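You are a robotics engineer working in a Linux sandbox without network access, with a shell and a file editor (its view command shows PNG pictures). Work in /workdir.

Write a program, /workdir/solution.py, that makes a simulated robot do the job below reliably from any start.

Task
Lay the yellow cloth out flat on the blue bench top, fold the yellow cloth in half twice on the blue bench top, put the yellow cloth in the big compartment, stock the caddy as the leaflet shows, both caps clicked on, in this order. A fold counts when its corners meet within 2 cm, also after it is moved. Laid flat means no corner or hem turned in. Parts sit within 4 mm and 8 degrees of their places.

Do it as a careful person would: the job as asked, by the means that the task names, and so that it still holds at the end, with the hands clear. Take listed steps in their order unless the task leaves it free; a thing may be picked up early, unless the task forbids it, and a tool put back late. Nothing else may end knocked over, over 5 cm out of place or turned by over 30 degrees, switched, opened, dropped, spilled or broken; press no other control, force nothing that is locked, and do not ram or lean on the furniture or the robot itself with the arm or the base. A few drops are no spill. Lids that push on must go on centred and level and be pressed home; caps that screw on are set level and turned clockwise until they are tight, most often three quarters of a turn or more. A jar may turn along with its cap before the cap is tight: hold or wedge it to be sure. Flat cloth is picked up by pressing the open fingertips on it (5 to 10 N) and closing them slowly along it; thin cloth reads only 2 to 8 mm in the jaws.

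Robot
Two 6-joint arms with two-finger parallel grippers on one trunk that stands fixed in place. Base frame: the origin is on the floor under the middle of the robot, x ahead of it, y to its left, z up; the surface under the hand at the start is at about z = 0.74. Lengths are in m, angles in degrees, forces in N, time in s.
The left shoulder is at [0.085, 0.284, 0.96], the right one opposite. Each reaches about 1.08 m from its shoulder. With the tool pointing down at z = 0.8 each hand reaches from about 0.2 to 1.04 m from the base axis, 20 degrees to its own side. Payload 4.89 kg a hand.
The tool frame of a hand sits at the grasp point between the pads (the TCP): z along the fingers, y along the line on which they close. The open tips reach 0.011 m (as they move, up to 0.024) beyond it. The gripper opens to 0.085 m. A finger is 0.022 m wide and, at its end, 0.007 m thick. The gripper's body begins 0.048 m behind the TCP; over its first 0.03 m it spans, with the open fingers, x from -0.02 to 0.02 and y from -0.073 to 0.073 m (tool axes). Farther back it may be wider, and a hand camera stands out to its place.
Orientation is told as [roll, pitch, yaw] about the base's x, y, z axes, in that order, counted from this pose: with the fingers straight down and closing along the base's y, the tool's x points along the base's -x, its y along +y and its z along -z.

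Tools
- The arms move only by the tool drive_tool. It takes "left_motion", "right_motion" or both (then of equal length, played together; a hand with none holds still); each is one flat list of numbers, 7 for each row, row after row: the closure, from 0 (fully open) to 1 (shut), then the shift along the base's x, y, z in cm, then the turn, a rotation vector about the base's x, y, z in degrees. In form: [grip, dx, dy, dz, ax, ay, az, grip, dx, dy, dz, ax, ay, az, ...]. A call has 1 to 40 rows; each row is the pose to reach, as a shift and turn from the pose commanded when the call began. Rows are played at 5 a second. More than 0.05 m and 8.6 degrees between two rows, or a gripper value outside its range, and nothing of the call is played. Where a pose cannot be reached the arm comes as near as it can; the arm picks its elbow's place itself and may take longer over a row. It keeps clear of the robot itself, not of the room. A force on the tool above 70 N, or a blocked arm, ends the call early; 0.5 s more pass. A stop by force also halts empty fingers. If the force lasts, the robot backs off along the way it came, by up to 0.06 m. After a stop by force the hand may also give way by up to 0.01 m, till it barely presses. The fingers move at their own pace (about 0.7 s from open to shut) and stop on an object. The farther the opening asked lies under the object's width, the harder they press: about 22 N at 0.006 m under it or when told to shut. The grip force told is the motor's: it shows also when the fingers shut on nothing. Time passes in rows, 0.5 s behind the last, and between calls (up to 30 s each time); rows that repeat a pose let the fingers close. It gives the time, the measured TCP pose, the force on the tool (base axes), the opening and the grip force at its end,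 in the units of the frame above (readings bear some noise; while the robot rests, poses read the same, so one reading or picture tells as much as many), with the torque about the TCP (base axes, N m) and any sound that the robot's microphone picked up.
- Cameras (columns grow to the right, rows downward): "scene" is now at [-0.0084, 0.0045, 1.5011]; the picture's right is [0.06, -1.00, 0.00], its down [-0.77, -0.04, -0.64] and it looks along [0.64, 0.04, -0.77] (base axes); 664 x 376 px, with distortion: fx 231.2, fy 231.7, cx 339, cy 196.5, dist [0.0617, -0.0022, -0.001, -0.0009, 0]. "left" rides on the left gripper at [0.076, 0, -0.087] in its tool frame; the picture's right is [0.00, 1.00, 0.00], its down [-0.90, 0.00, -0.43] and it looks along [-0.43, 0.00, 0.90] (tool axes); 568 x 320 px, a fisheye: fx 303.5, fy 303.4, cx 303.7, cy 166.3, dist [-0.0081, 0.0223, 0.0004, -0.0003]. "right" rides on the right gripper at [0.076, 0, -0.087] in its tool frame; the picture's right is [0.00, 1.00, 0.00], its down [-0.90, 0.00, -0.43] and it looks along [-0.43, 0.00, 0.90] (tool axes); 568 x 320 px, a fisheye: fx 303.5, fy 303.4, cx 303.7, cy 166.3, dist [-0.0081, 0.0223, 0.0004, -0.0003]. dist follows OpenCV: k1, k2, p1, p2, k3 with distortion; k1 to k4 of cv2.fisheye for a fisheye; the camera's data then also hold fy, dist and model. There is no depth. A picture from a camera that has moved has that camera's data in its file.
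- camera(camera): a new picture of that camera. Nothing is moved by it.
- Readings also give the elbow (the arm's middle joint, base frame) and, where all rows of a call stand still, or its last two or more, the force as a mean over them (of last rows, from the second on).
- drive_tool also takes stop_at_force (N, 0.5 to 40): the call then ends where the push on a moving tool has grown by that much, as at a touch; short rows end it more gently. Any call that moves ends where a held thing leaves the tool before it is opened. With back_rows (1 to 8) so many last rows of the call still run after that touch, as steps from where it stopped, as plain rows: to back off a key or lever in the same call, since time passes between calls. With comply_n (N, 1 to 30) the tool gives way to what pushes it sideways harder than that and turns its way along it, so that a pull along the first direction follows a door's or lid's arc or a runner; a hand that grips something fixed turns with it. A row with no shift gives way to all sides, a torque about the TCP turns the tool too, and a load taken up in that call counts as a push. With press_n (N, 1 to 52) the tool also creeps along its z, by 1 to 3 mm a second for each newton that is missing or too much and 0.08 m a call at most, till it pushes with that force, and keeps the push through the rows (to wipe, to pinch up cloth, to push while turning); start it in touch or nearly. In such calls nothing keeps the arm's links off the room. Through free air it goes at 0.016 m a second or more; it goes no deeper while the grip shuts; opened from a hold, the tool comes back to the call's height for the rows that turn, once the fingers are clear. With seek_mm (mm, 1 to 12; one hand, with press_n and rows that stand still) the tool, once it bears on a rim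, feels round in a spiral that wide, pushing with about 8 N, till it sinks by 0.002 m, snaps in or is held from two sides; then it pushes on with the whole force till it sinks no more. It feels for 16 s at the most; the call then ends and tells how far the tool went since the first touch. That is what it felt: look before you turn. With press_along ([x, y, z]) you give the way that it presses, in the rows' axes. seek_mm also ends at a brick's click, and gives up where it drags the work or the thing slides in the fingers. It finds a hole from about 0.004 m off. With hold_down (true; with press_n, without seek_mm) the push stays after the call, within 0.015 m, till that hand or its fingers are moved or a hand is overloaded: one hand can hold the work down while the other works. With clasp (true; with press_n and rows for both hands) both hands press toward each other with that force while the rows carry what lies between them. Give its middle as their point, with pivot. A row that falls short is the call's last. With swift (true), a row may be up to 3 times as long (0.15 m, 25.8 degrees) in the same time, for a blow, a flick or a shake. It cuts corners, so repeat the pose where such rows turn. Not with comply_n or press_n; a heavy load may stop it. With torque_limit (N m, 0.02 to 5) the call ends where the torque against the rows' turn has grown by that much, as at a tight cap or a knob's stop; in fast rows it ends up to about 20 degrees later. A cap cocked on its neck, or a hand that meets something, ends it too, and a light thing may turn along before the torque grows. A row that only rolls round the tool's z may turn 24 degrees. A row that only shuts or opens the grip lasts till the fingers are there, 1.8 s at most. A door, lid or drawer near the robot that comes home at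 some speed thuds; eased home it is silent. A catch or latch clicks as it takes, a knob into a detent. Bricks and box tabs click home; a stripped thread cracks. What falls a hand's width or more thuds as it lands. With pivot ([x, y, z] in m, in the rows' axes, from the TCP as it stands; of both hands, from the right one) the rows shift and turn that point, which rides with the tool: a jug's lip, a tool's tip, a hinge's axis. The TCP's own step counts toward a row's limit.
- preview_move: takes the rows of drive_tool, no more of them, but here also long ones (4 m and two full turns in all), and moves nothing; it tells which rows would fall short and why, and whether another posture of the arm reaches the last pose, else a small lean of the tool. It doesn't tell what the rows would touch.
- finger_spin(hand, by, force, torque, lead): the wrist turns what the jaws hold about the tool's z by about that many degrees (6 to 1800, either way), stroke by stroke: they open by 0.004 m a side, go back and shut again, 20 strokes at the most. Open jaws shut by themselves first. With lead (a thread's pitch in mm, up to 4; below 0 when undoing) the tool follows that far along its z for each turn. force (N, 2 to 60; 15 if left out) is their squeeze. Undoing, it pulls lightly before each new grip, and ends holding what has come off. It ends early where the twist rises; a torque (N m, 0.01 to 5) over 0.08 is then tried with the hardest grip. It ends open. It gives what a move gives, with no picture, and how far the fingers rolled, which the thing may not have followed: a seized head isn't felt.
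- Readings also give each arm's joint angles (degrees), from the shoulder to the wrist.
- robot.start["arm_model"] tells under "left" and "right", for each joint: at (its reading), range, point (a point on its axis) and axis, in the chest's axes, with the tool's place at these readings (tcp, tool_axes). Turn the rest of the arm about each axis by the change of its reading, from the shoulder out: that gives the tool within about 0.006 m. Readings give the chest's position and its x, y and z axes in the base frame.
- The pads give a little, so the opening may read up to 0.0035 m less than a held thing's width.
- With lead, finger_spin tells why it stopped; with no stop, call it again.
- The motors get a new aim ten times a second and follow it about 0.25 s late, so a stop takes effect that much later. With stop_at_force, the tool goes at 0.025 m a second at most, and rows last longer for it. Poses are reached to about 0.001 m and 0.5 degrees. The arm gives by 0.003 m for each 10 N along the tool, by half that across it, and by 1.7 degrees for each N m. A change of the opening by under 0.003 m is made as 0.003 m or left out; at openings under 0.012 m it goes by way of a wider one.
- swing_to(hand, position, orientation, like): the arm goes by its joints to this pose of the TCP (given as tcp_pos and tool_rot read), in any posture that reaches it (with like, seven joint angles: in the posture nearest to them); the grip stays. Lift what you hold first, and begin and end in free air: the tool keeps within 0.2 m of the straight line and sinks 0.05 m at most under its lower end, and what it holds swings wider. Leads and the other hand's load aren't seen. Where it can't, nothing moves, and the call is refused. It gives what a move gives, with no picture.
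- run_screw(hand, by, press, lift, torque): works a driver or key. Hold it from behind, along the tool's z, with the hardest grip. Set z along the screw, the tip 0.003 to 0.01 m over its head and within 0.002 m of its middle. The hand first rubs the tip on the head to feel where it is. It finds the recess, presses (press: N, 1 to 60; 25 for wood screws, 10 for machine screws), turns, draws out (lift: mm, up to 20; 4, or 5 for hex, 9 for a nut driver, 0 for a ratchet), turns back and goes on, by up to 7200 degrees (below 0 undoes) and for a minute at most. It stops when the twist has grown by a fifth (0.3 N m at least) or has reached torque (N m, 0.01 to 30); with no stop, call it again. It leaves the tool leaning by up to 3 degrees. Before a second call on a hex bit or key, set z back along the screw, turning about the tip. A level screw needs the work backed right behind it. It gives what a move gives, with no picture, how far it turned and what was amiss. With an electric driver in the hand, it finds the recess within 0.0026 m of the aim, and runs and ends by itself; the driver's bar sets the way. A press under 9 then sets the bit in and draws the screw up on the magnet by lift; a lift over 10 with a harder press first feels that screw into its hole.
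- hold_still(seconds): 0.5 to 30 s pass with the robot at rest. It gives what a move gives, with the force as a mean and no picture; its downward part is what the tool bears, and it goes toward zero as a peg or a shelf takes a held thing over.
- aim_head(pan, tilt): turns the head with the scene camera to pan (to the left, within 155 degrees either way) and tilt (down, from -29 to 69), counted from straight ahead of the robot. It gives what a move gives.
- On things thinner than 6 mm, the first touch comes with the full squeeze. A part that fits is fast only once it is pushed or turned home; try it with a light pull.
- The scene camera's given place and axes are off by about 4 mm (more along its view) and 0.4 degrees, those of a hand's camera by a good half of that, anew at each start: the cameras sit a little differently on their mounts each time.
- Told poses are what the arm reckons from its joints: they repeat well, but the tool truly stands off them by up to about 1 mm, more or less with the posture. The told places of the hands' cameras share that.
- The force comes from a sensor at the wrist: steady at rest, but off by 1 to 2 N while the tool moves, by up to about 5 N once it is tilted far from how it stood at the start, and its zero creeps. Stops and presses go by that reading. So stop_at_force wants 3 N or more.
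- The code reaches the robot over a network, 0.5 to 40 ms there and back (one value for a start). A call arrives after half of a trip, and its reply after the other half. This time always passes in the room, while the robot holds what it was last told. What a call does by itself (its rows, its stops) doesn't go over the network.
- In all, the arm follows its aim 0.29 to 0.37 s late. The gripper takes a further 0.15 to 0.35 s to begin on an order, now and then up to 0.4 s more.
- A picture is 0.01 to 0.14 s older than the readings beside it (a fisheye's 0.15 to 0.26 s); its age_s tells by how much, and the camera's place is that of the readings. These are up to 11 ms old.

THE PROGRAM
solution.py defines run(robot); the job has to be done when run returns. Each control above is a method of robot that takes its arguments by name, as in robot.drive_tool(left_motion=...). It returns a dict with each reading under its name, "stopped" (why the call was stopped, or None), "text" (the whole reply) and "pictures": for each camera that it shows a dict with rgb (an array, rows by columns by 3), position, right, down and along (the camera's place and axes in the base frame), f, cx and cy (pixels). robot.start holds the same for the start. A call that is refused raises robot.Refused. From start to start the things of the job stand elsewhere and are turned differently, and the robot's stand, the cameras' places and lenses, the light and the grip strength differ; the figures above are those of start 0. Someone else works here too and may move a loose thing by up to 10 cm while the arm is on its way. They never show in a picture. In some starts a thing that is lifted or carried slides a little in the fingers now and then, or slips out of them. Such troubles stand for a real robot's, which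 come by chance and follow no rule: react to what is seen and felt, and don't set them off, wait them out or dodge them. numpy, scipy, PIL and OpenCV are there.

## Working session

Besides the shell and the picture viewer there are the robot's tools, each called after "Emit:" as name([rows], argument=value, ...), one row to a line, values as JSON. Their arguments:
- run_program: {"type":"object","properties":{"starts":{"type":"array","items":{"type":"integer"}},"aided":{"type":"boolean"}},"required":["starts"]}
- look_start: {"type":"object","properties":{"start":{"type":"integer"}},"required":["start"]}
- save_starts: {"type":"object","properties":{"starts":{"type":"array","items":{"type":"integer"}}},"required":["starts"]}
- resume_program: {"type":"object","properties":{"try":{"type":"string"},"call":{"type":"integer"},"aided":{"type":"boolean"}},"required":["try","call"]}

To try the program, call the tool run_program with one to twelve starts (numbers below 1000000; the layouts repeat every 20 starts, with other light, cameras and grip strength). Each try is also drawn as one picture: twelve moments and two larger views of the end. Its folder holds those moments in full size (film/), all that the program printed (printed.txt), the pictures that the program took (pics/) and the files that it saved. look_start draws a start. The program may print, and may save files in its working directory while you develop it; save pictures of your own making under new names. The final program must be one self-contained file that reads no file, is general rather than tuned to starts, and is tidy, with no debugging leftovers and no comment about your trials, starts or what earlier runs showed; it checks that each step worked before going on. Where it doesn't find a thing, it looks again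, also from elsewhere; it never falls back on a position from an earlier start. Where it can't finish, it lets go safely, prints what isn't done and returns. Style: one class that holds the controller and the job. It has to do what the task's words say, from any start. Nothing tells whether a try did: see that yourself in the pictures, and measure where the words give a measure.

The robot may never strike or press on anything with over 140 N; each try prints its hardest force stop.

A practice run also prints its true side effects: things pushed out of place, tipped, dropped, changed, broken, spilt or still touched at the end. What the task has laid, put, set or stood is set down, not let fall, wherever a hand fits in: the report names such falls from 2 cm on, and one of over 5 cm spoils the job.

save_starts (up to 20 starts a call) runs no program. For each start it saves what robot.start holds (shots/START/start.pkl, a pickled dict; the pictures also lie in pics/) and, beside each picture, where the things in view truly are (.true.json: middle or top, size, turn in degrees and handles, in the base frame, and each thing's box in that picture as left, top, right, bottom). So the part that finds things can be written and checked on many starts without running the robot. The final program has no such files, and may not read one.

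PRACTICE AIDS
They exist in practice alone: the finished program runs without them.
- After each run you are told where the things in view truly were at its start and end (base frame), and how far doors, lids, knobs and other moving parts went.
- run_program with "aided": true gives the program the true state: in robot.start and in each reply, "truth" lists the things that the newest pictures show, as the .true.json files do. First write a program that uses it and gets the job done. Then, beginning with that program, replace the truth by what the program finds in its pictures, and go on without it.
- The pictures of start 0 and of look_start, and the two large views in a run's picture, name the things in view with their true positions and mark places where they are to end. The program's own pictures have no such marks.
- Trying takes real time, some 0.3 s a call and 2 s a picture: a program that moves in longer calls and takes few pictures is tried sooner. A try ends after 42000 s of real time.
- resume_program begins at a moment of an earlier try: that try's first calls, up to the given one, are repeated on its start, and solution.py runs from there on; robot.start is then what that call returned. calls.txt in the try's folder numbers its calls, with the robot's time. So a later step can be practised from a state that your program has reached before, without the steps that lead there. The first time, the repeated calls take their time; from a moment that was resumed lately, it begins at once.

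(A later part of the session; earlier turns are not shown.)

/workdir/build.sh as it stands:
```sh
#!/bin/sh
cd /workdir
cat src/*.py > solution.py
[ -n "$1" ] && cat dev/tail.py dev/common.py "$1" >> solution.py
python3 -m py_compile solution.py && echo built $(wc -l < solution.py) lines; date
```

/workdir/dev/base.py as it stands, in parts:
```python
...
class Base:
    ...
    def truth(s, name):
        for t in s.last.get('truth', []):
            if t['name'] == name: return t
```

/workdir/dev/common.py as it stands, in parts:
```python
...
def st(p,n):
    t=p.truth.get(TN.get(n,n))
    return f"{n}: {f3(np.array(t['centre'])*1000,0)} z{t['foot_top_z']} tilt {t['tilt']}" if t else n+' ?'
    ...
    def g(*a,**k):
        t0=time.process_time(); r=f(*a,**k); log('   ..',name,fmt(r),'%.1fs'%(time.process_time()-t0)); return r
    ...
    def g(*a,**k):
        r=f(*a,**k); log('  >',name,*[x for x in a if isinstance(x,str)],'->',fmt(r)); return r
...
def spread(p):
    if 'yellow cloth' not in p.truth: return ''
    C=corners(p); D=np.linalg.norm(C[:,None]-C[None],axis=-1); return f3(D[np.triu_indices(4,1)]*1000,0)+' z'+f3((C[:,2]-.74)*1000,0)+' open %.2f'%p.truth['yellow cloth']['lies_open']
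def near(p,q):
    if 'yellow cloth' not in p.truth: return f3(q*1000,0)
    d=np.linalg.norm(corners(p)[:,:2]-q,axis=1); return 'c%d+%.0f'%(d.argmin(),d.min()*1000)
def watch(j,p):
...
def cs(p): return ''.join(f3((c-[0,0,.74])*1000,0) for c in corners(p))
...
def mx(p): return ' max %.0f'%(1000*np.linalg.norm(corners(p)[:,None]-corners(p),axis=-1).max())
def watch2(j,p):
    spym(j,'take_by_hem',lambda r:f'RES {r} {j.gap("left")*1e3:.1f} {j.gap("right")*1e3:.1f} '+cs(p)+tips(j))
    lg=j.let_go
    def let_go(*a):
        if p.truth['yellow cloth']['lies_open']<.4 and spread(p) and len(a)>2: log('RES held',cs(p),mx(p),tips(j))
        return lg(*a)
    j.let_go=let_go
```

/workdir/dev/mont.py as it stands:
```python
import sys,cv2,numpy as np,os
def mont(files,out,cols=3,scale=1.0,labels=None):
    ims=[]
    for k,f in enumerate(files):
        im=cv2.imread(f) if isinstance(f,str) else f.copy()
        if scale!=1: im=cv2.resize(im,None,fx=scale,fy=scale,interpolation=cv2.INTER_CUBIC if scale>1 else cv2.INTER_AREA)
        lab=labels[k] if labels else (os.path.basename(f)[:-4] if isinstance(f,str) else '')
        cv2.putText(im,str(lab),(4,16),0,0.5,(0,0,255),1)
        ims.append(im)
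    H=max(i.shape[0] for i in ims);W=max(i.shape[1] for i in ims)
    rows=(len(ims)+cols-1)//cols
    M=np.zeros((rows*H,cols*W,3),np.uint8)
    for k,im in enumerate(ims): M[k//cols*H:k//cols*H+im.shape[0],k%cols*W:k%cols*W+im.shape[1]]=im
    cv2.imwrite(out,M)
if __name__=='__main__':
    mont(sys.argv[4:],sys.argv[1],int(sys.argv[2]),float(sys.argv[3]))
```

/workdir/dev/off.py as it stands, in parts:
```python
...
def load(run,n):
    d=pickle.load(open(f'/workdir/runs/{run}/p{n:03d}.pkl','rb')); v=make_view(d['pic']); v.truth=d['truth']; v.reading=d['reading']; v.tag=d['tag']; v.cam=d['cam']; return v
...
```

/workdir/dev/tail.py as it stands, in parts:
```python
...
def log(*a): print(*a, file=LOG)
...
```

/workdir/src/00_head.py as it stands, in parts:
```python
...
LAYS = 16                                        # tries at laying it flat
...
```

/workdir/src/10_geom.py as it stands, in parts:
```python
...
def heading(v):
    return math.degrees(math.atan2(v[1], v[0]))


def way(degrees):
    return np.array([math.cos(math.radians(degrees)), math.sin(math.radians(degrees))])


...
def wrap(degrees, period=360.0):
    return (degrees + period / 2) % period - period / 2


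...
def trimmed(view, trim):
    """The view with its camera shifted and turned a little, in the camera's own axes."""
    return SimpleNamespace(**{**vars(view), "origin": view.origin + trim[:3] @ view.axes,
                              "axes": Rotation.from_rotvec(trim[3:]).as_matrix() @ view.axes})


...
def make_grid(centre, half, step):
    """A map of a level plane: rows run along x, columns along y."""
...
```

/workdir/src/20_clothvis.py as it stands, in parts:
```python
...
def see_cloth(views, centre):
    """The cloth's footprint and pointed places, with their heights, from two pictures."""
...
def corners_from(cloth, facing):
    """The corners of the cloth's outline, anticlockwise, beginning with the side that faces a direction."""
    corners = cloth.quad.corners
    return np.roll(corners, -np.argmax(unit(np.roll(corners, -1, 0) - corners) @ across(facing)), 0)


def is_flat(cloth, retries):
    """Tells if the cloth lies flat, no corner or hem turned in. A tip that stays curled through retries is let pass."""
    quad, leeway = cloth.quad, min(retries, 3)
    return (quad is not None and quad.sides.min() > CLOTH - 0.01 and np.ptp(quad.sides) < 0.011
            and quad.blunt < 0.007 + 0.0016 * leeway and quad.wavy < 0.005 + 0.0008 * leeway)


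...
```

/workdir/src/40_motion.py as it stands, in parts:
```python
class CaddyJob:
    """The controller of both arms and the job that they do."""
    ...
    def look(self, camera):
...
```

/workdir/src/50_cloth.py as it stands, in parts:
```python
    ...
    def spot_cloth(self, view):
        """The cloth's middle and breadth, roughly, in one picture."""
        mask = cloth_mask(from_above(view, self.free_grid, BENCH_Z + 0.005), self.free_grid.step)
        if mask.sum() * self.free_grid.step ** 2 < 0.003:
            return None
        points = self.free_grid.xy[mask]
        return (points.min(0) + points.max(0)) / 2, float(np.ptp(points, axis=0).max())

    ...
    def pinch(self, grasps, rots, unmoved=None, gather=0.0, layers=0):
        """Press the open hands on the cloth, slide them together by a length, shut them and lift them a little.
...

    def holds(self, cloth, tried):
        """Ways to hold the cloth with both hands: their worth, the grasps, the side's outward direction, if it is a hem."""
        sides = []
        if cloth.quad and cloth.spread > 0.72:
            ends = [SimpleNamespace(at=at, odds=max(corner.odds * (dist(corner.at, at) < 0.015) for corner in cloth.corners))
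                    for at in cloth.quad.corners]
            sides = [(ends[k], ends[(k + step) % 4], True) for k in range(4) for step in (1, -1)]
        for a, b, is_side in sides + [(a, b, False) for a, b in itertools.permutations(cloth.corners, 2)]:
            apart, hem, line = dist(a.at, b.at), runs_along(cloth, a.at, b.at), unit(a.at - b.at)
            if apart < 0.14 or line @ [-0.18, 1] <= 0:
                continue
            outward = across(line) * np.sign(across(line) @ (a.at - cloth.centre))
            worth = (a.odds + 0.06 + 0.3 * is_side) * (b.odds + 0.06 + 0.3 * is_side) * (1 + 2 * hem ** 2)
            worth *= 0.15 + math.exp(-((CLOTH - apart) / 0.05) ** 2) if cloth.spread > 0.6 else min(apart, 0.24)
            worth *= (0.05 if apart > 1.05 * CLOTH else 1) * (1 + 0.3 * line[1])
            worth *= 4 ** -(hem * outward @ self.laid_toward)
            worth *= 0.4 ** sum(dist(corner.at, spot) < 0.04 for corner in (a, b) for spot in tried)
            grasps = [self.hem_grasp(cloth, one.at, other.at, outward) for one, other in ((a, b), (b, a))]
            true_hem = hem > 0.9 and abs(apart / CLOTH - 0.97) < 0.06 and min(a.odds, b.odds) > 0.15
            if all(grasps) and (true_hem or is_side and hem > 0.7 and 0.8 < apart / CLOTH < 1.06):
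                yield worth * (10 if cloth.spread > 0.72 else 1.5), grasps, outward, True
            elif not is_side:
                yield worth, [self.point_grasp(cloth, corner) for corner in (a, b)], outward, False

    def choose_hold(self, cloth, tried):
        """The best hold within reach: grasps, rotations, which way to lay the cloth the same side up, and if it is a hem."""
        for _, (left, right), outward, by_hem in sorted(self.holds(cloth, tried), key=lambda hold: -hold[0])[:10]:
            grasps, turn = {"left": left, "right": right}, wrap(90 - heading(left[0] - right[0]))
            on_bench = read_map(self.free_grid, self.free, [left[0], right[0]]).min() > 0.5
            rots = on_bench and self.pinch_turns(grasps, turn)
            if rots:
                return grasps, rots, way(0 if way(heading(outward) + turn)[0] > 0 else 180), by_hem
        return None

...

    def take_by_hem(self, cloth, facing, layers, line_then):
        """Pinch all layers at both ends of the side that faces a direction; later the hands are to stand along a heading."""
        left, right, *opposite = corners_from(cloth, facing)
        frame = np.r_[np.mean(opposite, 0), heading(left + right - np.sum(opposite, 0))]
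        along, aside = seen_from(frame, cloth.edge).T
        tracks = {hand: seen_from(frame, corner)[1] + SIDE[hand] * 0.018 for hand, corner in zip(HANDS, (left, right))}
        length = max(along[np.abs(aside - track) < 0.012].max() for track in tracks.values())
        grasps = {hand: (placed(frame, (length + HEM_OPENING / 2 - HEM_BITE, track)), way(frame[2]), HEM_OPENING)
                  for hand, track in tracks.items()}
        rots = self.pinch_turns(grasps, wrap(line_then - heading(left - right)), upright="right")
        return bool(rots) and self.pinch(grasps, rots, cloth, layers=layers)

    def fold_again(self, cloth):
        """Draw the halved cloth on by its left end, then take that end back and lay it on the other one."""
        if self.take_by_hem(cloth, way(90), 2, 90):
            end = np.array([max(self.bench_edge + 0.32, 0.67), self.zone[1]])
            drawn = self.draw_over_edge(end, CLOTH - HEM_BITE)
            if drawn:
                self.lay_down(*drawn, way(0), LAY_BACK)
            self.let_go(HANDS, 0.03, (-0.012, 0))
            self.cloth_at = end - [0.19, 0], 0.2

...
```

```bash
cd /workdir && cat dev/tail.py dev/common.py dev/x19.py dev/x22.py dev/rs.sh dev/off.py dev/sv.py dev/fv.py
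```

```text
# ================= DEV ONLY =================
import os, time, sys, pickle, traceback
START = int(os.getcwd().split('start')[-1]) if 'start' in os.getcwd() else 0
LOG = open('log.txt', 'w', buffering=1) if 'runs' in os.getcwd() else sys.stdout
def log(*a): print(*a, file=LOG)
def f3(v, n=3): return '[' + ' '.join(f'{x:.{n}f}' for x in np.ravel(v)) + ']'
class Proxy:
    def __init__(s, r):
        s.r = r; s.start = r.start; s.Refused = r.Refused; s.n = 0; s.truth = {}; s.keep(r.start); s.t0 = time.time(); s.npic = 0; s.last = None; s.lc = ''; s.show = True
    def keep(s, rep):
        for t in rep.get('truth', []) or []: s.truth[t['name']] = t
    def cloth(s):
        t = s.truth.get('yellow cloth')
        if not t: return ''
        c = np.array(t['own_corners']); c[:, 2] -= 0.74
        return 'cloth ' + ''.join(f3(x * 1000, 0) for x in c) + f" open {t['lies_open']} top {1000*(t['top_z']-.74):.0f}"
    def __getattr__(s, name):
        def call(**kw):
            rep = getattr(s.r, name)(**kw); s.n += 1; s.keep(rep)
            who = sys._getframe(1); names = []
            while who:
                if who.f_code.co_name not in ('drive', 'follow', 'move', 'run', '<module>', 'look', '<listcomp>', '<genexpr>', 'exp', 'g', 'travel', 'carry') and 'solution' in who.f_code.co_filename: names.append(who.f_code.co_name)
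                who = who.f_back
            tag = '<'.join(names[:2])
            if name == 'camera':
                s.npic += 1
                pickle.dump(dict(pic=rep['pictures'][kw['camera']], cam=kw['camera'], truth=dict(s.truth), tag=tag, reading=getattr(s,'last',None)), open(f'p{s.n:03d}.pkl', 'wb'))
                log(f'#{s.n} camera {kw["camera"]} {tag}')
            elif 't' in rep:
                s.last = {k: v for k, v in rep.items() if k not in ('pictures', 'truth', 'text')}
                hs = [h for h in HANDS if h + '_motion' in kw or kw.get('hand') == h] or list(HANDS)
                extra = [f'{k}: {str(v)[:110]}' for k, v in rep.items() if k not in s.start and k not in ('truth', 'pictures') and 'joints allow' not in k and 'mean force' not in k]
                log(f'#{s.n} t{rep["t"]} {tag}', *[f'{h[0].upper()}{f3(rep[h+"_tcp_pos"],4)}{f3(rep[h+"_tool_rot"],0)} F{f3(rep[h+"_wrist_force"],1)} T{f3(rep[h+"_ft_torque"],2)} g{1000*rep[h+"_finger_gap"]:.1f}/{rep[h+"_grasp_force"]:.0f}' for h in hs],
                    ('STOP ' + rep['stopped'][:90]) if rep['stopped'] else '', *extra)
                c = s.cloth()
                if c != getattr(s, 'lc', '') and getattr(s,'show',True): log('      ', c)
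                s.lc = c
            return rep
        return call
def run(robot):
    p = Proxy(robot); job = CaddyJob(p)
    try: exp(job, p)
    except Exception: log(traceback.format_exc()); print(traceback.format_exc()[-90:])
    log('wall', round(time.time() - p.t0))
RUN = int(os.path.basename(os.getcwd())[:3]) if 'runs' in os.getcwd() else 0
def corners(p): return np.array(p.truth['yellow cloth']['own_corners'])
def pinch2(j, G, opening, press=7, slow=0, h=0.83):
    j.travel({k:(xyz(at,BENCH_Z+TIP+0.015),yawed(y),closure(opening)) for k,(at,y) in G.items()},h)
    j.follow({k:(xyz(at,BENCH_Z+TIP+0.003-0.011*(opening/0.085)**2.5),) for k,(at,y) in G.items()},step=0.005)
    seq=[opening,opening]+(list(np.arange(opening-slow,0.0135,-slow)) if slow else [])+[0,0]
    j.drive({k:[(closure(o),j.pos[k],j.rot[k]) for o in seq] for k in G},press_n=press)
TN={'tube cap':'swab tube cap'}
def st(p,n):
    t=p.truth.get(TN.get(n,n))
    return f"{n}: {f3(np.array(t['centre'])*1000,0)} z{t['foot_top_z']} tilt {t['tilt']}" if t else n+' ?'
def spy(name, fmt=lambda r: ''):
    f=globals()[name]
    def g(*a,**k):
        t0=time.process_time(); r=f(*a,**k); log('   ..',name,fmt(r),'%.1fs'%(time.process_time()-t0)); return r
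    globals()[name]=g
def spym(j,name,fmt=str):
    f=getattr(j,name)
    def g(*a,**k):
        r=f(*a,**k); log('  >',name,*[x for x in a if isinstance(x,str)],'->',fmt(r)); return r
    setattr(j,name,g)
def spread(p):
    if 'yellow cloth' not in p.truth: return ''
    C=corners(p); D=np.linalg.norm(C[:,None]-C[None],axis=-1); return f3(D[np.triu_indices(4,1)]*1000,0)+' z'+f3((C[:,2]-.74)*1000,0)+' open %.2f'%p.truth['yellow cloth']['lies_open']
def near(p,q):
    if 'yellow cloth' not in p.truth: return f3(q*1000,0)
    d=np.linalg.norm(corners(p)[:,:2]-q,axis=1); return 'c%d+%.0f'%(d.argmin(),d.min()*1000)
def watch(j,p):
    def sv(c):
        if c is None: return None
        q=c.quad
        return '%.2f '%c.spread+('' if q is None else f3(q.sides*1000,0)+' wavy %.1f blunt %.1f '%(q.wavy*1000,q.blunt*1000))+'| '+spread(p)
    spym(j,'survey_cloth',sv)
    spym(j,'choose_hold',lambda r:r and ' '.join(near(p,g[0])+'(%.0f)'%yaw_of(r[1][h]) for h,g in r[0].items())+(' whole' if r[3] else '')+(' far' if r[2][0]>0 else ' near'))
    spym(j,'pinch',lambda r:f'{r} {j.gap("left")*1000:.1f} {j.gap("right")*1000:.1f}')
    spym(j,'pull_taut',lambda r:'%.3f'%dist(j.tip_of('left'),j.tip_of('right')))
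    spym(j,'lay_down',lambda r:f'{r} {j.gap("left")*1000:.1f} {j.gap("right")*1000:.1f}')
    spym(j,'choose_zone',lambda r:f3(j.zone)+' edge %.3f'%j.bench_edge)
    for n in ('shake_out','fold_once','fold_again','stow','lower_in','in_place','click_on','put_back','find_parts','carry_over','calibrate','find_caddy'): spym(j,n)
    for n in ('pick_up','take_aim'): spym(j,n,lambda r:None if r is None else f3(r*1000,1))
    spy('fit_caddy',lambda r:f3(r[0],4)+f3(r[1]*1000,1)+'%.2f'%r[2]); spy('has_moved',str)
    f0=j.iron_hem
    def iron(fw):
        C=corners(p); o=[]
        for h in HANDS:
            t=j.tip_of(h)[:2]; c=C[np.linalg.norm(C[:,:2]-t,axis=1).argmin()]; o.append(f3([(c[:2]-t)@fw*1000,(c[1]-t[1])*SIDE[h]*1000,(c[2]-.74)*1000],0))
        log('  > released',*o,spread(p)); return f0(fw)
    j.iron_hem=iron
def restore(j,run):
    L=open(f'/workdir/runs/{run}/log.txt').read().split('\n'); import re
    fits=[[np.array(x.split(),float) for x in re.findall(r'\[([^\]]*)\]',l)] for l in L if '.. fit_caddy' in l]
    j.caddy=fits[1][0]; j.trim={'left':fits[1][1]/1000,'right':fits[2][1]/1000}
    j.zone=np.array([l for l in L if 'choose_zone' in l][0].split('[')[1].split(']')[0].split(),float); j.free[:]=True; j.bench_edge=p_edge(run)
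def cs(p): return ''.join(f3((c-[0,0,.74])*1000,0) for c in corners(p))
def p_edge(run): return pickle.load(open(f'/workdir/runs/{run}/p034.pkl','rb'))['truth']['blue bench top']['top'][0]-0.392
def tips(j): return ' tips '+''.join(f3(j.tip_of(h)*1000-[0,0,740],0) for h in HANDS)
def mx(p): return ' max %.0f'%(1000*np.linalg.norm(corners(p)[:,None]-corners(p),axis=-1).max())
def watch2(j,p):
    spym(j,'take_by_hem',lambda r:f'RES {r} {j.gap("left")*1e3:.1f} {j.gap("right")*1e3:.1f} '+cs(p)+tips(j))
    lg=j.let_go
    def let_go(*a):
        if p.truth['yellow cloth']['lies_open']<.4 and spread(p) and len(a)>2: log('RES held',cs(p),mx(p),tips(j))
        return lg(*a)
    j.let_go=let_go
def exp(j, p):
    global LAYS; LAYS=9; p.show=False; watch(j,p); old=j.lay_down
    def lay(e,r,f,path,*a):
        if path in (LAY_OVER_EDGE,LAY_OVER_RIM): log('   hang',cs(p))
        return old(e,r,f,path,*a)
    j.lay_down=lay; wo=j.work_on
    def work(c,step,*a):
        if unevenness(c)<3: log('RES flat',spread(p))
        r=wo(c,step,*a); log('RES',r is not None,cs(p),'max %.0f'%(1000*np.linalg.norm(corners(p)[:,None]-corners(p),axis=-1).max()))
        if r is None: raise SystemError('fold bad')
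        return r
    j.work_on=work; sk=j.stock
    def stock(n):
        r=sk(n); log('RES',r,st(p,n)); return r
    j.stock=stock
    if START%20 not in (17,2,9): j.stock_caddy=lambda:[]
    j.run()
def exp(j, p):
    p.show=False; restore(j,'028_start%d'%START); watch(j,p); watch2(j,p)
    j.cloth_at=corners(p).mean(0)[:2]+[.07,.07],.2
    c=j.survey_cloth(); ca=j.carry
    def carry(*st,**o):
        j.look('left'); log('RES pinched',cs(p),mx(p),tips(j))
        for a,b in ((0,7),(7,15),(15,16),(16,17),(17,30)):
            ca(*st[a:b],**o); j.look('scene'); log('RES on',cs(p),mx(p),tips(j))
    j.carry=carry
    j.stow(c); log('RES stowed',cs(p),mx(p)); j.survey_cloth()
#!/bin/sh
# summary of runs: rs.sh 020 [pattern]
for r in /workdir/runs/$1_*; do echo "== $(basename $r)"; grep -E "${2:-RES|  > |wall|Error|STOP}" $r/log.txt | grep -v -E "(carry_over|in_place|lower_in|click_on|calibrate [a-z]*|find_caddy|find_parts) .*True|pull_taut.*STOP" | sed 's/  > //; s/survey_cloth ->/S/; s/choose_hold ->/P/' | cut -c1-${3:-125}; done
import sys,glob,pickle,os,importlib.util,numpy as np,cv2
sys.path.insert(0,'/workdir/dev')
from mont import mont
src=''.join(open(f).read() for f in sorted(glob.glob('/workdir/src/*.py')))
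exec(compile(src,'src','exec'))
def load(run,n):
    d=pickle.load(open(f'/workdir/runs/{run}/p{n:03d}.pkl','rb')); v=make_view(d['pic']); v.truth=d['truth']; v.reading=d['reading']; v.tag=d['tag']; v.cam=d['cam']; return v
def nums(run): return [int(os.path.basename(f)[1:-4]) for f in sorted(glob.glob(f'/workdir/runs/{run}/p[0-9]*.pkl'))]
def bgr(a): return np.ascontiguousarray(np.clip(a,0,255).astype(np.uint8)[...,::-1])
def f3(v,n=3): return '['+' '.join(f'{x:.{n}f}' for x in np.ravel(v))+']'
TN={'tube cap':'swab tube cap'}
def true_pose(v,name):
    t=v.truth.get(TN.get(name,name))
    if t is None or t['tilt']>5: return None
    return xyz(t['centre'],t['foot_top_z'][0]),UP
RUNS18=sorted(os.path.basename(d) for d in glob.glob('/workdir/runs/018_*'))
SPOTS=np.array([(0.1,0.03),(0.1,0.0),(0.1,0.06),(0.1,-0.025),(0.06,-0.035),(0.14,-0.035),(0.06,0.028),(0.14,0.028)])
_W={}
def prep(run,n):
    if run not in _W:
        V=[load(run,k) for k in ((2,4,6,8) if run<'019' else [n for n in nums(run)[:14] if 'calibrate' in load(run,n).tag and load(run,n).cam=='left'])]
        f,trim,_=fit_caddy(V,spot_caddy(V[1],(0.62,0.15),0.3),list(HOLES),0.008,True)
        _W[run]=(f,trim,np.median([[np.median(read_picture(v.rgb[...,k],project(trimmed(v,trim),np.insert(placed(f,SPOTS),2,INSERT_TOP,1)))) for k in range(3)] for v in V],0))
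    f,trim,white=_W[run]; v=trimmed(load(run,n),trim); r=v.reading
    v.pos,v.rot,v.gap=np.array(r['left_tcp_pos']),Rotation.from_euler('xyz',r['left_tool_rot'],degrees=True),r['left_finger_gap']
    v.valid=np.float32(~finger_shadow(v,v.pos,v.rot,v.gap))
    return study(v,white)
# sv.py RUNPREFIX [maxcols] [starts...] : montage of survey pictures, one row a start
exec(open('/workdir/dev/off.py').read())
pre=sys.argv[1]; M=int(sys.argv[2]) if len(sys.argv)>2 else 8; rows=[]; S=int(os.environ.get('S',190))
for d in sorted(glob.glob(f'/workdir/runs/{pre}_*')):
    run=os.path.basename(d)
    if len(sys.argv)>3 and run.split('start')[1] not in sys.argv[3:]: continue
    L=open(d+'/log.txt').read().split('\n'); row=[]; last=None
    for l in L:
        if 'camera right' in l and 'view_cloth' in l: last=int(l.split()[0][1:])
        if '> survey_cloth' in l and last:
            v=load(run,last); m=cloth_mask(from_above(v,make_grid(v.origin,0.45,0.004)),0.004); P=make_grid(v.origin,0.45,0.004).xy[m]
            cen=(P.min(0)+P.max(0))/2 if len(P) else v.origin; half=0.21
            g=make_grid(cen,half,2*half/S); im=bgr(from_above(v,g)[::-1,::-1]); px=lambda p:tuple(int(x) for x in (np.array(g.shape)-1-(np.array(p[:2])-g.corner)/g.step)[::-1])
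            t=v.truth.get('yellow cloth')
            for k,p in enumerate(t['own_corners'] if t else []): cv2.putText(im,str(k),px(p),0,0.4,(0,0,255),1); cv2.circle(im,px(p),2,(0,0,255),-1)
            cv2.putText(im,run[9:]+f' #{last}',(2,12),0,0.45,(255,255,255),1); row.append(im); last=None
    if row: row=row[:M]; rows.append(np.hstack(row+[row[0]*0]*(M-len(row))))
cv2.imwrite('/workdir/tmp/a.png',np.vstack(rows))
# fv.py RUNGLOB... : survey pictures after each RES with true corners
exec(open('/workdir/dev/off.py').read())
rows=[]; S=int(os.environ.get('S',230)); H=float(os.environ.get('H',0.115))
for d in sorted(sum([glob.glob(f'/workdir/runs/{a}*') for a in sys.argv[1:]],[])):
    run=os.path.basename(d); last=None; row=[]
    for l in open(d+'/log.txt'):
        if 'camera right' in l and 'view_cloth' in l: last=int(l.split()[0][1:])
        if '> survey_cloth' in l and last:
            v=load(run,last); t=v.truth['yellow cloth']; last0=last; last=None
            if t['lies_open']>0.4 or 'RES flat' not in open(d+'/log.txt').read().split(f'#{last0} ')[0] and run[:3] in os.environ.get('FULL',''): continue
            C=np.array(t['own_corners']); g=make_grid(t['centre'][:2],H,2*H/S); im=bgr(from_above(v,g,C[:,2].mean())[::-1,::-1]); px=lambda p:tuple(int(x) for x in (np.array(g.shape)-1-(np.array(p[:2])-g.corner)/g.step)[::-1])
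            for k,p in enumerate(C): cv2.putText(im,str(k),px(p),0,0.4,(0,0,255),1); cv2.circle(im,px(p),1,(0,0,255),-1)
            cv2.putText(im,f'{run[:3]}/{run[9:]} #{last0} {1000*np.linalg.norm(C[:,None]-C[None],axis=-1).max():.0f}',(2,12),0,0.45,(255,255,255),1); row.append(im)
    rows+=row
n=int(os.environ.get('N',6)); rows+=[rows[0]*0]*(-len(rows)%n)
cv2.imwrite('/workdir/tmp/a.png',np.vstack([np.hstack(rows[i:i+n]) for i in range(0,len(rows),n)]))
```

```bash
cd /workdir && ls runs/028_start60 | head -20; ls runs | tail -5; grep -n "def spread_out" -A22 solution.py; grep -h "choose_zone" runs/028_*/log.txt | grep -v camera | head -20
```

```text
calls.txt
film
film.png
log.txt
p002.pkl
p003.pkl
p005.pkl
p007.pkl
p009.pkl
p011.pkl
p013.pkl
p015.pkl
p017.pkl
p019.pkl
p021.pkl
p023.pkl
p026.pkl
p028.pkl
p030.pkl
p032.pkl
035_start64
036_start64
037_start64
038_start64
039_start64
1161:    def spread_out(self, forward, whole):
1162-        """Hang the pinched cloth between the hands and lay it on the free piece of bench, the held hem leading."""
1163-        path = LAY_BY_HEM if whole else LAY_BY_POINTS
1164-        back, up, _ = path[0]
1165-        end = self.zone + forward * (CLOTH / 2 - 0.035)
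1166-        end[0] += max(max(0.29, self.bench_edge + 0.03 * (not whole) - 0.02) - (end - back * forward)[0], 0)
1167-        lifted, rots = self.swing_cloth(end - back * forward, 90, BENCH_Z + up)
1168-        if lifted and not whole and all(map(self.has_cloth, HANDS)):
1169-            self.pull_taut()
1170-        laid = lifted and self.lay_down(self.pair_ends(end, 90), rots, forward, path)
1171-        self.let_go(HANDS, 0.045)
1172-        if laid and whole:
1173-            self.iron_hem(forward)
1174-        self.cloth_at, self.laid_toward = (end - forward * (CLOTH / 2 - 0.035), CLOTH + 0.03), forward
1175-
1176-    def shake_out(self, cloth, tried):
1177-        """Lift the cloth by one place with one hand and draw it out on the free piece of bench."""
1178-        corners = sorted(cloth.corners, key=lambda corner: sum(dist(corner.at, spot) < 0.04 for spot in tried) - corner.odds)
1179-        for corner in corners:
1180-            hand = "right" if corner.at[1] < self.zone[1] + 0.3 else "left"
1181-            grasps = {hand: self.point_grasp(cloth, corner)}
1182-            rots = self.pinch_turns(grasps)
1183-            if rots:
  > choose_zone -> [0.580 -0.162] edge 0.386
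  > choose_zone -> [0.484 -0.310] edge 0.298
  > choose_zone -> [0.544 -0.314] edge 0.334
  > choose_zone -> [0.628 -0.158] edge 0.438
  > choose_zone -> [0.520 -0.214] edge 0.334
  > choose_zone -> [0.588 -0.314] edge 0.398
  > choose_zone -> [0.524 -0.354] edge 0.338
  > choose_zone -> [0.588 -0.206] edge 0.394
  > choose_zone -> [0.624 -0.262] edge 0.438
  > choose_zone -> [0.528 -0.142] edge 0.342
  > choose_zone -> [0.476 -0.206] edge 0.290
  > choose_zone -> [0.532 -0.162] edge 0.342
```

```bash
cd /workdir && python3 - <<'E'
import re
f='src/50_cloth.py'; s=open(f).read()
s=s.replace("def holds(self, cloth, tried):","def cloth_holds(self, cloth, tried):").replace("self.holds(cloth, tried)","self.cloth_holds(cloth, tried)")
s=s.replace('''    def take_by_hem(self, cloth, facing, layers, line_then):
        """Pinch all layers at both ends of the side that faces a direction; later the hands are to stand along a heading."""
        left, right, *opposite = corners_from(cloth, facing)''','''    def take_by_hem(self, cloth):
        """Pinch both layers of the halved cloth at both ends of its left side."""
        left, right, *opposite = corners_from(cloth, way(90))''')
s=s.replace('''wrap(line_then - heading(left - right)), upright="right")
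        return bool(rots) and self.pinch(grasps, rots, cloth, layers=layers)''','''wrap(90 - heading(left - right)), upright="right")
        return bool(rots) and self.pinch(grasps, rots, cloth, layers=2)''')
s=s.replace("self.take_by_hem(cloth, way(90), 2, 90)","self.take_by_hem(cloth)")
open(f,'w').write(s)
E
cat dev/x21.py; grep -n "unevenness\|LAY_OVER" src/*.py dev/common.py; grep -E "  > |RES" runs/030_start64/log.txt | cut -c1-250
```

```text
LAY_AND_DOUBLE=((0.38,0.29,0),(0.38,0.05,30),(0.325,0.018,30),(0.18,0.015,0),(0,0.015,0))
DOUBLE=((0.06,0.085,0),(0.124,0.108,0),(0.186,0.075,0),(0.24,0.014,0))
IN=((0.115,0.16,0),(0.115,0.118,0),(0.095,0.09,0),(0.05,0.045,0),(0.012,0.014,0),(0,0.011,0))
def take(j,p,cloth,side,lean,force,w=0.04,beyond=.006):
    a,b,b2,a2=np.roll(cloth.quad.corners,-side,0); out=unit(a+b-a2-b2); line=-across(out); mid=(a2+b2)/2
    if line@[1,1]<0: a,b,line=b,a,-line
    along,aside=(cloth.edge-mid)@out,(cloth.edge-mid)@line
    tracks={h:(c-mid)@line-SIDE[h]*.016 for h,c in zip(HANDS,(a,b))}
    length=max(along[np.abs(aside-t)<.012].max() for t in tracks.values())
    G={h:(mid+t*line+out*(length+beyond-w/2),out,w) for h,t in tracks.items()}
    rots=j.pinch_turns(G,wrap(90-heading(line))); B=corners(p)
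    ok=j.pinch(G,{h:leaned(rots[h],-out,lean) for h in HANDS},force,None,pinned=True)
    log('RES take',ok,'len %.3f'%length,'gap %.1f %.1f'%(j.gap('left')*1e3,j.gap('right')*1e3),cs(p),tips(j)); return ok
def tips(j): return ' tips '+''.join(f3(j.tip_of(h)*1000-[0,0,740],0) for h in HANDS)
def mx(p): return ' max %.0f'%(1000*np.linalg.norm(corners(p)[:,None]-corners(p),axis=-1).max())
def exp(j, p):
    p.show=False; restore(j,'028_start%d'%START); watch(j,p)
    j.cloth_at=corners(p).mean(0)[:2]+[.07,0],CLOTH
    c=j.survey_cloth(); S=lambda c:np.roll(c.quad.corners,-1,0)-c.quad.corners
    log('RES start',cs(p))
    if not take(j,p,c,np.argmin(S(c)[:,0]),4,7): return
    end=np.array([j.bench_edge+.325,j.zone[1]])
    ok,rots=j.swing_cloth(end-[.2,0],90,BENCH_Z+.29); ends=j.pair_ends(end,90)
    log('RES hang',cs(p),tips(j))
    j.lay_down(ends,rots,way(0),LAY_AND_DOUBLE); log('RES dragged',cs(p),tips(j))
    j.lay_down(ends,rots,way(0),DOUBLE); log('RES doubled',cs(p),tips(j))
    j.let_go(HANDS,.03,(-.012,0)); log('RES released',cs(p),mx(p))
    j.cloth_at=end-[.19,0],.2
    for fw in (-1,1):
        c=j.survey_cloth()
        if not take(j,p,c,np.argmax(fw*S(c)[:,1]),6,8,.044,.007): return
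        end=j.zone+[fw*.04,0]; ok,rots=j.swing_cloth(end-[fw*.115,0],90,BENCH_Z+.2); log('RES hang',cs(p),tips(j))
        j.lay_down(j.pair_ends(end,90),rots,way(90-90*fw),IN); log('RES laid',cs(p),mx(p))
        j.let_go(HANDS,.024); log('RES carried',fw,cs(p),mx(p)); j.cloth_at=j.zone,.2
    j.survey_cloth()
  > survey_cloth -> 0.51 [301 148 297 147] wavy 2.0 blunt 5.0 u 17.10 | [299 300 5 4 295 296] z[2 4 2 1] open 0.50
RES start [412 -463 2][413 -164 4][410 -163 2][410 -459 1]
  > pinch -> True 7.2 4.0
RES take True len 0.300 gap 7.2 4.0 [410 -459 3][416 -195 27][410 -196 25][409 -456 1]  tips [542 -195 24][427 -195 28]
RES hang [469 -383 20][461 -383 290][462 -386 287][443 -377 18]  tips [463 -256 290][463 -372 290]
  > lay_down -> True 6.0 3.6
RES dragged [405 -387 1][662 -383 14][662 -386 11][403 -385 5]  tips [663 -256 15][663 -372 15]
  > lay_down -> True 6.0 3.6
RES doubled [406 -388 1][421 -383 13][422 -386 10][404 -385 6]  tips [423 -256 14][423 -372 14]
RES released [406 -388 1][407 -385 9][406 -384 7][404 -386 2]  max 9
  > survey_cloth -> 0.25 [149 141 152 143] wavy 3.3 blunt 2.0 u 12.80 | [9 7 3 2 8 6] z[1 9 7 2] open 0.25
  > pinch -> True 5.6 5.6
RES take True len 0.143 gap 5.6 5.6 [437 -383 22][436 -385 36][438 -381 33][436 -380 32]  tips [436 -257 28][440 -373 26]
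RES hang [617 -383 196][616 -384 210][618 -380 207][616 -379 206]  tips [619 -256 200][619 -372 200]
  > lay_down -> True 5.6 5.6
RES laid [502 -383 6][501 -384 20][502 -380 18][501 -379 17]  max 14
RES carried -1 [479 -385 1][471 -382 17][467 -377 12][479 -378 3]  max 18
  > survey_cloth -> 0.25 [140 154 144 146] wavy 4.0 blunt 4.1 u 12.92 | [18 18 7 8 17 15] z[1 17 12 3] open 0.25
  > pinch -> True 11.6 10.8
RES take True len 0.143 gap 11.6 10.8 [469 -391 1][464 -383 16][460 -380 11][470 -384 6]  tips [593 -265 23][578 -387 26]
RES hang [477 -383 69][472 -376 84][444 -285 37][472 -296 37]  tips [469 -252 200][469 -376 200]
  > lay_down -> True 11.6 10.8
RES laid [478 -397 7][465 -376 1][462 -290 1][479 -302 1]  max 108
RES carried 1 [478 -397 7][466 -377 1][462 -290 1][479 -301 1]  max 108
  > survey_cloth -> 0.28 [171 140 153 159] wavy 11.3 blunt 18.1 u 12.95 | [24 108 96 87 77 20] z[7 1 1 1] open 0.26
```

```bash
cd /workdir && cat > dev/e5.py <<'E'
exec(open('/workdir/dev/off.py').read())
import re,time
for d in sorted(glob.glob('/workdir/runs/%s_*'%sys.argv[1]))[:int(sys.argv[2])]:
    run=os.path.basename(d); L=open(d+'/log.txt').read().split('\n')
    fits=[[np.array(x.split(),float) for x in re.findall(r'\[([^\]]*)\]',l)] for l in L if '.. fit_caddy' in l]
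    j=CaddyJob.__new__(CaddyJob); j.caddy=fits[1][0]; j.tray=None; j.parts={}; j.free_grid=make_grid((0.7,0),(0.55,0.8),0.004); j.free=np.ones(j.free_grid.shape,bool); j.laid_toward=np.zeros(2)
    last=[]; print(run)
    for l in L:
        if 'RES flat' in l: break
        if 'camera right' in l and 'view_cloth' in l: last.append(int(l.split()[0][1:]))
        if '> survey_cloth' in l and len(last)>1:
            V=[trimmed(load(run,n),fits[2][1]/1000) for n in last[-2:]]; last=[]
            t0=time.time(); c=see_cloth(V,j.spot_cloth(V[0])[0]); C=np.array(V[1].truth['yellow cloth']['own_corners'])
            r=j.choose_hold(c,[]); near=lambda q:'c%d+%.0f'%(np.linalg.norm(C[:,:2]-q,axis=1).argmin(),1000*np.linalg.norm(C[:,:2]-q,axis=1).min())
            print('  %.2f'%c.spread,[int(is_flat(c,k)) for k in range(4)],c.quad and 'w%.1f b%.1f'%(c.quad.wavy*1e3,c.quad.blunt*1e3),r and (' '.join(near(g[0]) for g in r[0].values()),int(r[2][0]),r[3]),'%.1fs'%(time.time()-t0))
E
python3 dev/e5.py 028 6
```

```text
028_start60
  0.19 [0, 0, 0, 0] w24.0 b25.8 ('c2+31 c0+22', -1, False) 0.5s
  0.31 [0, 0, 0, 0] None ('c3+29 c0+19', 1, False) 0.4s
  0.44 [0, 0, 0, 0] None ('c3+42 c2+36', -1, False) 0.3s
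  0.86 [0, 0, 0, 0] w7.1 b16.1 ('c0+27 c1+19', 1, True) 0.4s
  0.88 [0, 0, 0, 0] w4.9 b6.1 ('c3+32 c2+33', -1, True) 0.3s
  0.99 [0, 0, 0, 1] w1.2 b10.4 ('c0+34 c1+25', 1, True) 0.4s
  0.99 [0, 0, 0, 0] w2.0 b16.5 ('c3+18 c2+33', -1, True) 0.3s
  0.93 [0, 0, 0, 0] w5.4 b19.8 ('c3+30 c0+24', 1, True) 0.3s
  0.99 [0, 0, 0, 0] w1.7 b16.6 ('c2+38 c3+21', 1, True) 0.3s
028_start61
  0.21 [0, 0, 0, 0] w28.1 b20.6 ('c2+22 c0+29', -1, False) 0.4s
  0.33 [0, 0, 0, 0] None ('c2+20 c1+28', 1, False) 0.4s
  0.38 [0, 0, 0, 0] None ('c0+32 c1+29', -1, False) 0.4s
  0.60 [0, 0, 0, 0] None ('c0+49 c3+32', 1, True) 0.3s
  0.70 [0, 0, 0, 0] None ('c1+33 c2+5', -1, False) 0.4s
  0.90 [0, 0, 0, 0] w4.3 b13.8 ('c1+30 c2+29', -1, True) 0.4s
  0.85 [0, 0, 0, 0] w6.6 b14.7 ('c1+34 c0+23', 1, True) 0.4s
  0.81 [0, 0, 0, 0] w5.4 b12.9 ('c2+12 c3+24', -1, True) 0.3s
  0.76 [0, 0, 0, 0] w13.1 b9.7 ('c2+32 c3+31', -1, True) 0.3s
028_start64
  0.20 [0, 0, 0, 0] w27.0 b25.0 ('c2+36 c1+28', 1, False) 0.4s
  0.93 [0, 0, 0, 0] w6.1 b5.7 ('c1+40 c0+29', -1, True) 0.4s
  1.00 [1, 1, 1, 1] w1.5 b3.3 ('c2+33 c3+34', 1, True) 0.4s
028_start65
  0.24 [0, 0, 0, 0] w21.8 b24.4 ('c2+30 c1+21', -1, False) 0.4s
  0.77 [0, 0, 0, 0] w8.2 b9.4 ('c1+29 c0+28', 1, True) 0.3s
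  0.99 [0, 0, 0, 0] w3.0 b3.8 ('c2+36 c3+36', -1, True) 0.3s
  1.01 [1, 1, 1, 1] w1.7 b3.0 ('c2+32 c3+33', -1, True) 0.3s
028_start66
  0.22 [0, 0, 0, 0] None ('c2+46 c3+31', -1, False) 0.3s
  0.64 [0, 0, 0, 0] None ('c1+28 c0+28', 1, False) 0.3s
  0.84 [0, 0, 0, 0] None ('c2+31 c3+29', -1, False) 0.3s
  0.86 [0, 0, 0, 0] w16.5 b12.3 ('c3+40 c0+31', -1, True) 0.2s
  0.82 [0, 0, 0, 0] None ('c2+35 c3+32', -1, True) 0.2s
  0.90 [0, 0, 0, 0] w19.0 b10.3 ('c3+33 c0+32', -1, True) 0.2s
  0.85 [0, 0, 0, 0] w13.6 b9.4 ('c3+28 c0+44', -1, True) 0.2s
  0.83 [0, 0, 0, 0] w16.0 b17.3 ('c3+27 c0+30', -1, True) 0.2s
  1.01 [1, 1, 1, 1] w1.6 b2.7 ('c2+37 c1+33', 1, True) 0.2s
028_start68
  0.26 [0, 0, 0, 0] w25.2 b29.3 ('c2+40 c3+31', -1, False) 0.4s
  0.75 [0, 0, 0, 0] w4.0 b9.9 ('c1+29 c0+28', 1, True) 0.3s
  0.89 [0, 0, 0, 0] w10.0 b7.5 ('c2+38 c3+31', -1, True) 0.3s
  1.01 [1, 1, 1, 1] w1.4 b1.5 ('c1+35 c0+33', 1, True) 0.3s
```

```bash
cd /workdir && cat > dev/x24.py <<'E'
def exp(j, p):
    global LAYS; LAYS=11; p.show=False; watch(j,p); watch2(j,p)
    wo=j.work_on; first=[1]
    def work(c,step,*a):
        if first: log('RES flat',spread(p)); first.clear()
        r=wo(c,step,*a); log('RES',r is not None,cs(p),mx(p))
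        if r is None: raise SystemError('fold bad')
        return r
    j.work_on=work; sk=j.stock
    def stock(n):
        r=sk(n); log('RES',r,st(p,n)); return r
    j.stock=stock; de=j.draw_over_edge
    def draw(end,length):
        if length>.2: j.look('right'); j.look('left')
        return de(end,length)
    j.draw_over_edge=draw; lf=j.lay_flat
    def lay():
        r=lf()
        if r is None: raise SystemError('not flat')
        return r
    j.lay_flat=lay
    j.run()
E
./build.sh dev/x24.py
```

```text
built 1815 lines
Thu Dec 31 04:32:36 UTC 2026
```

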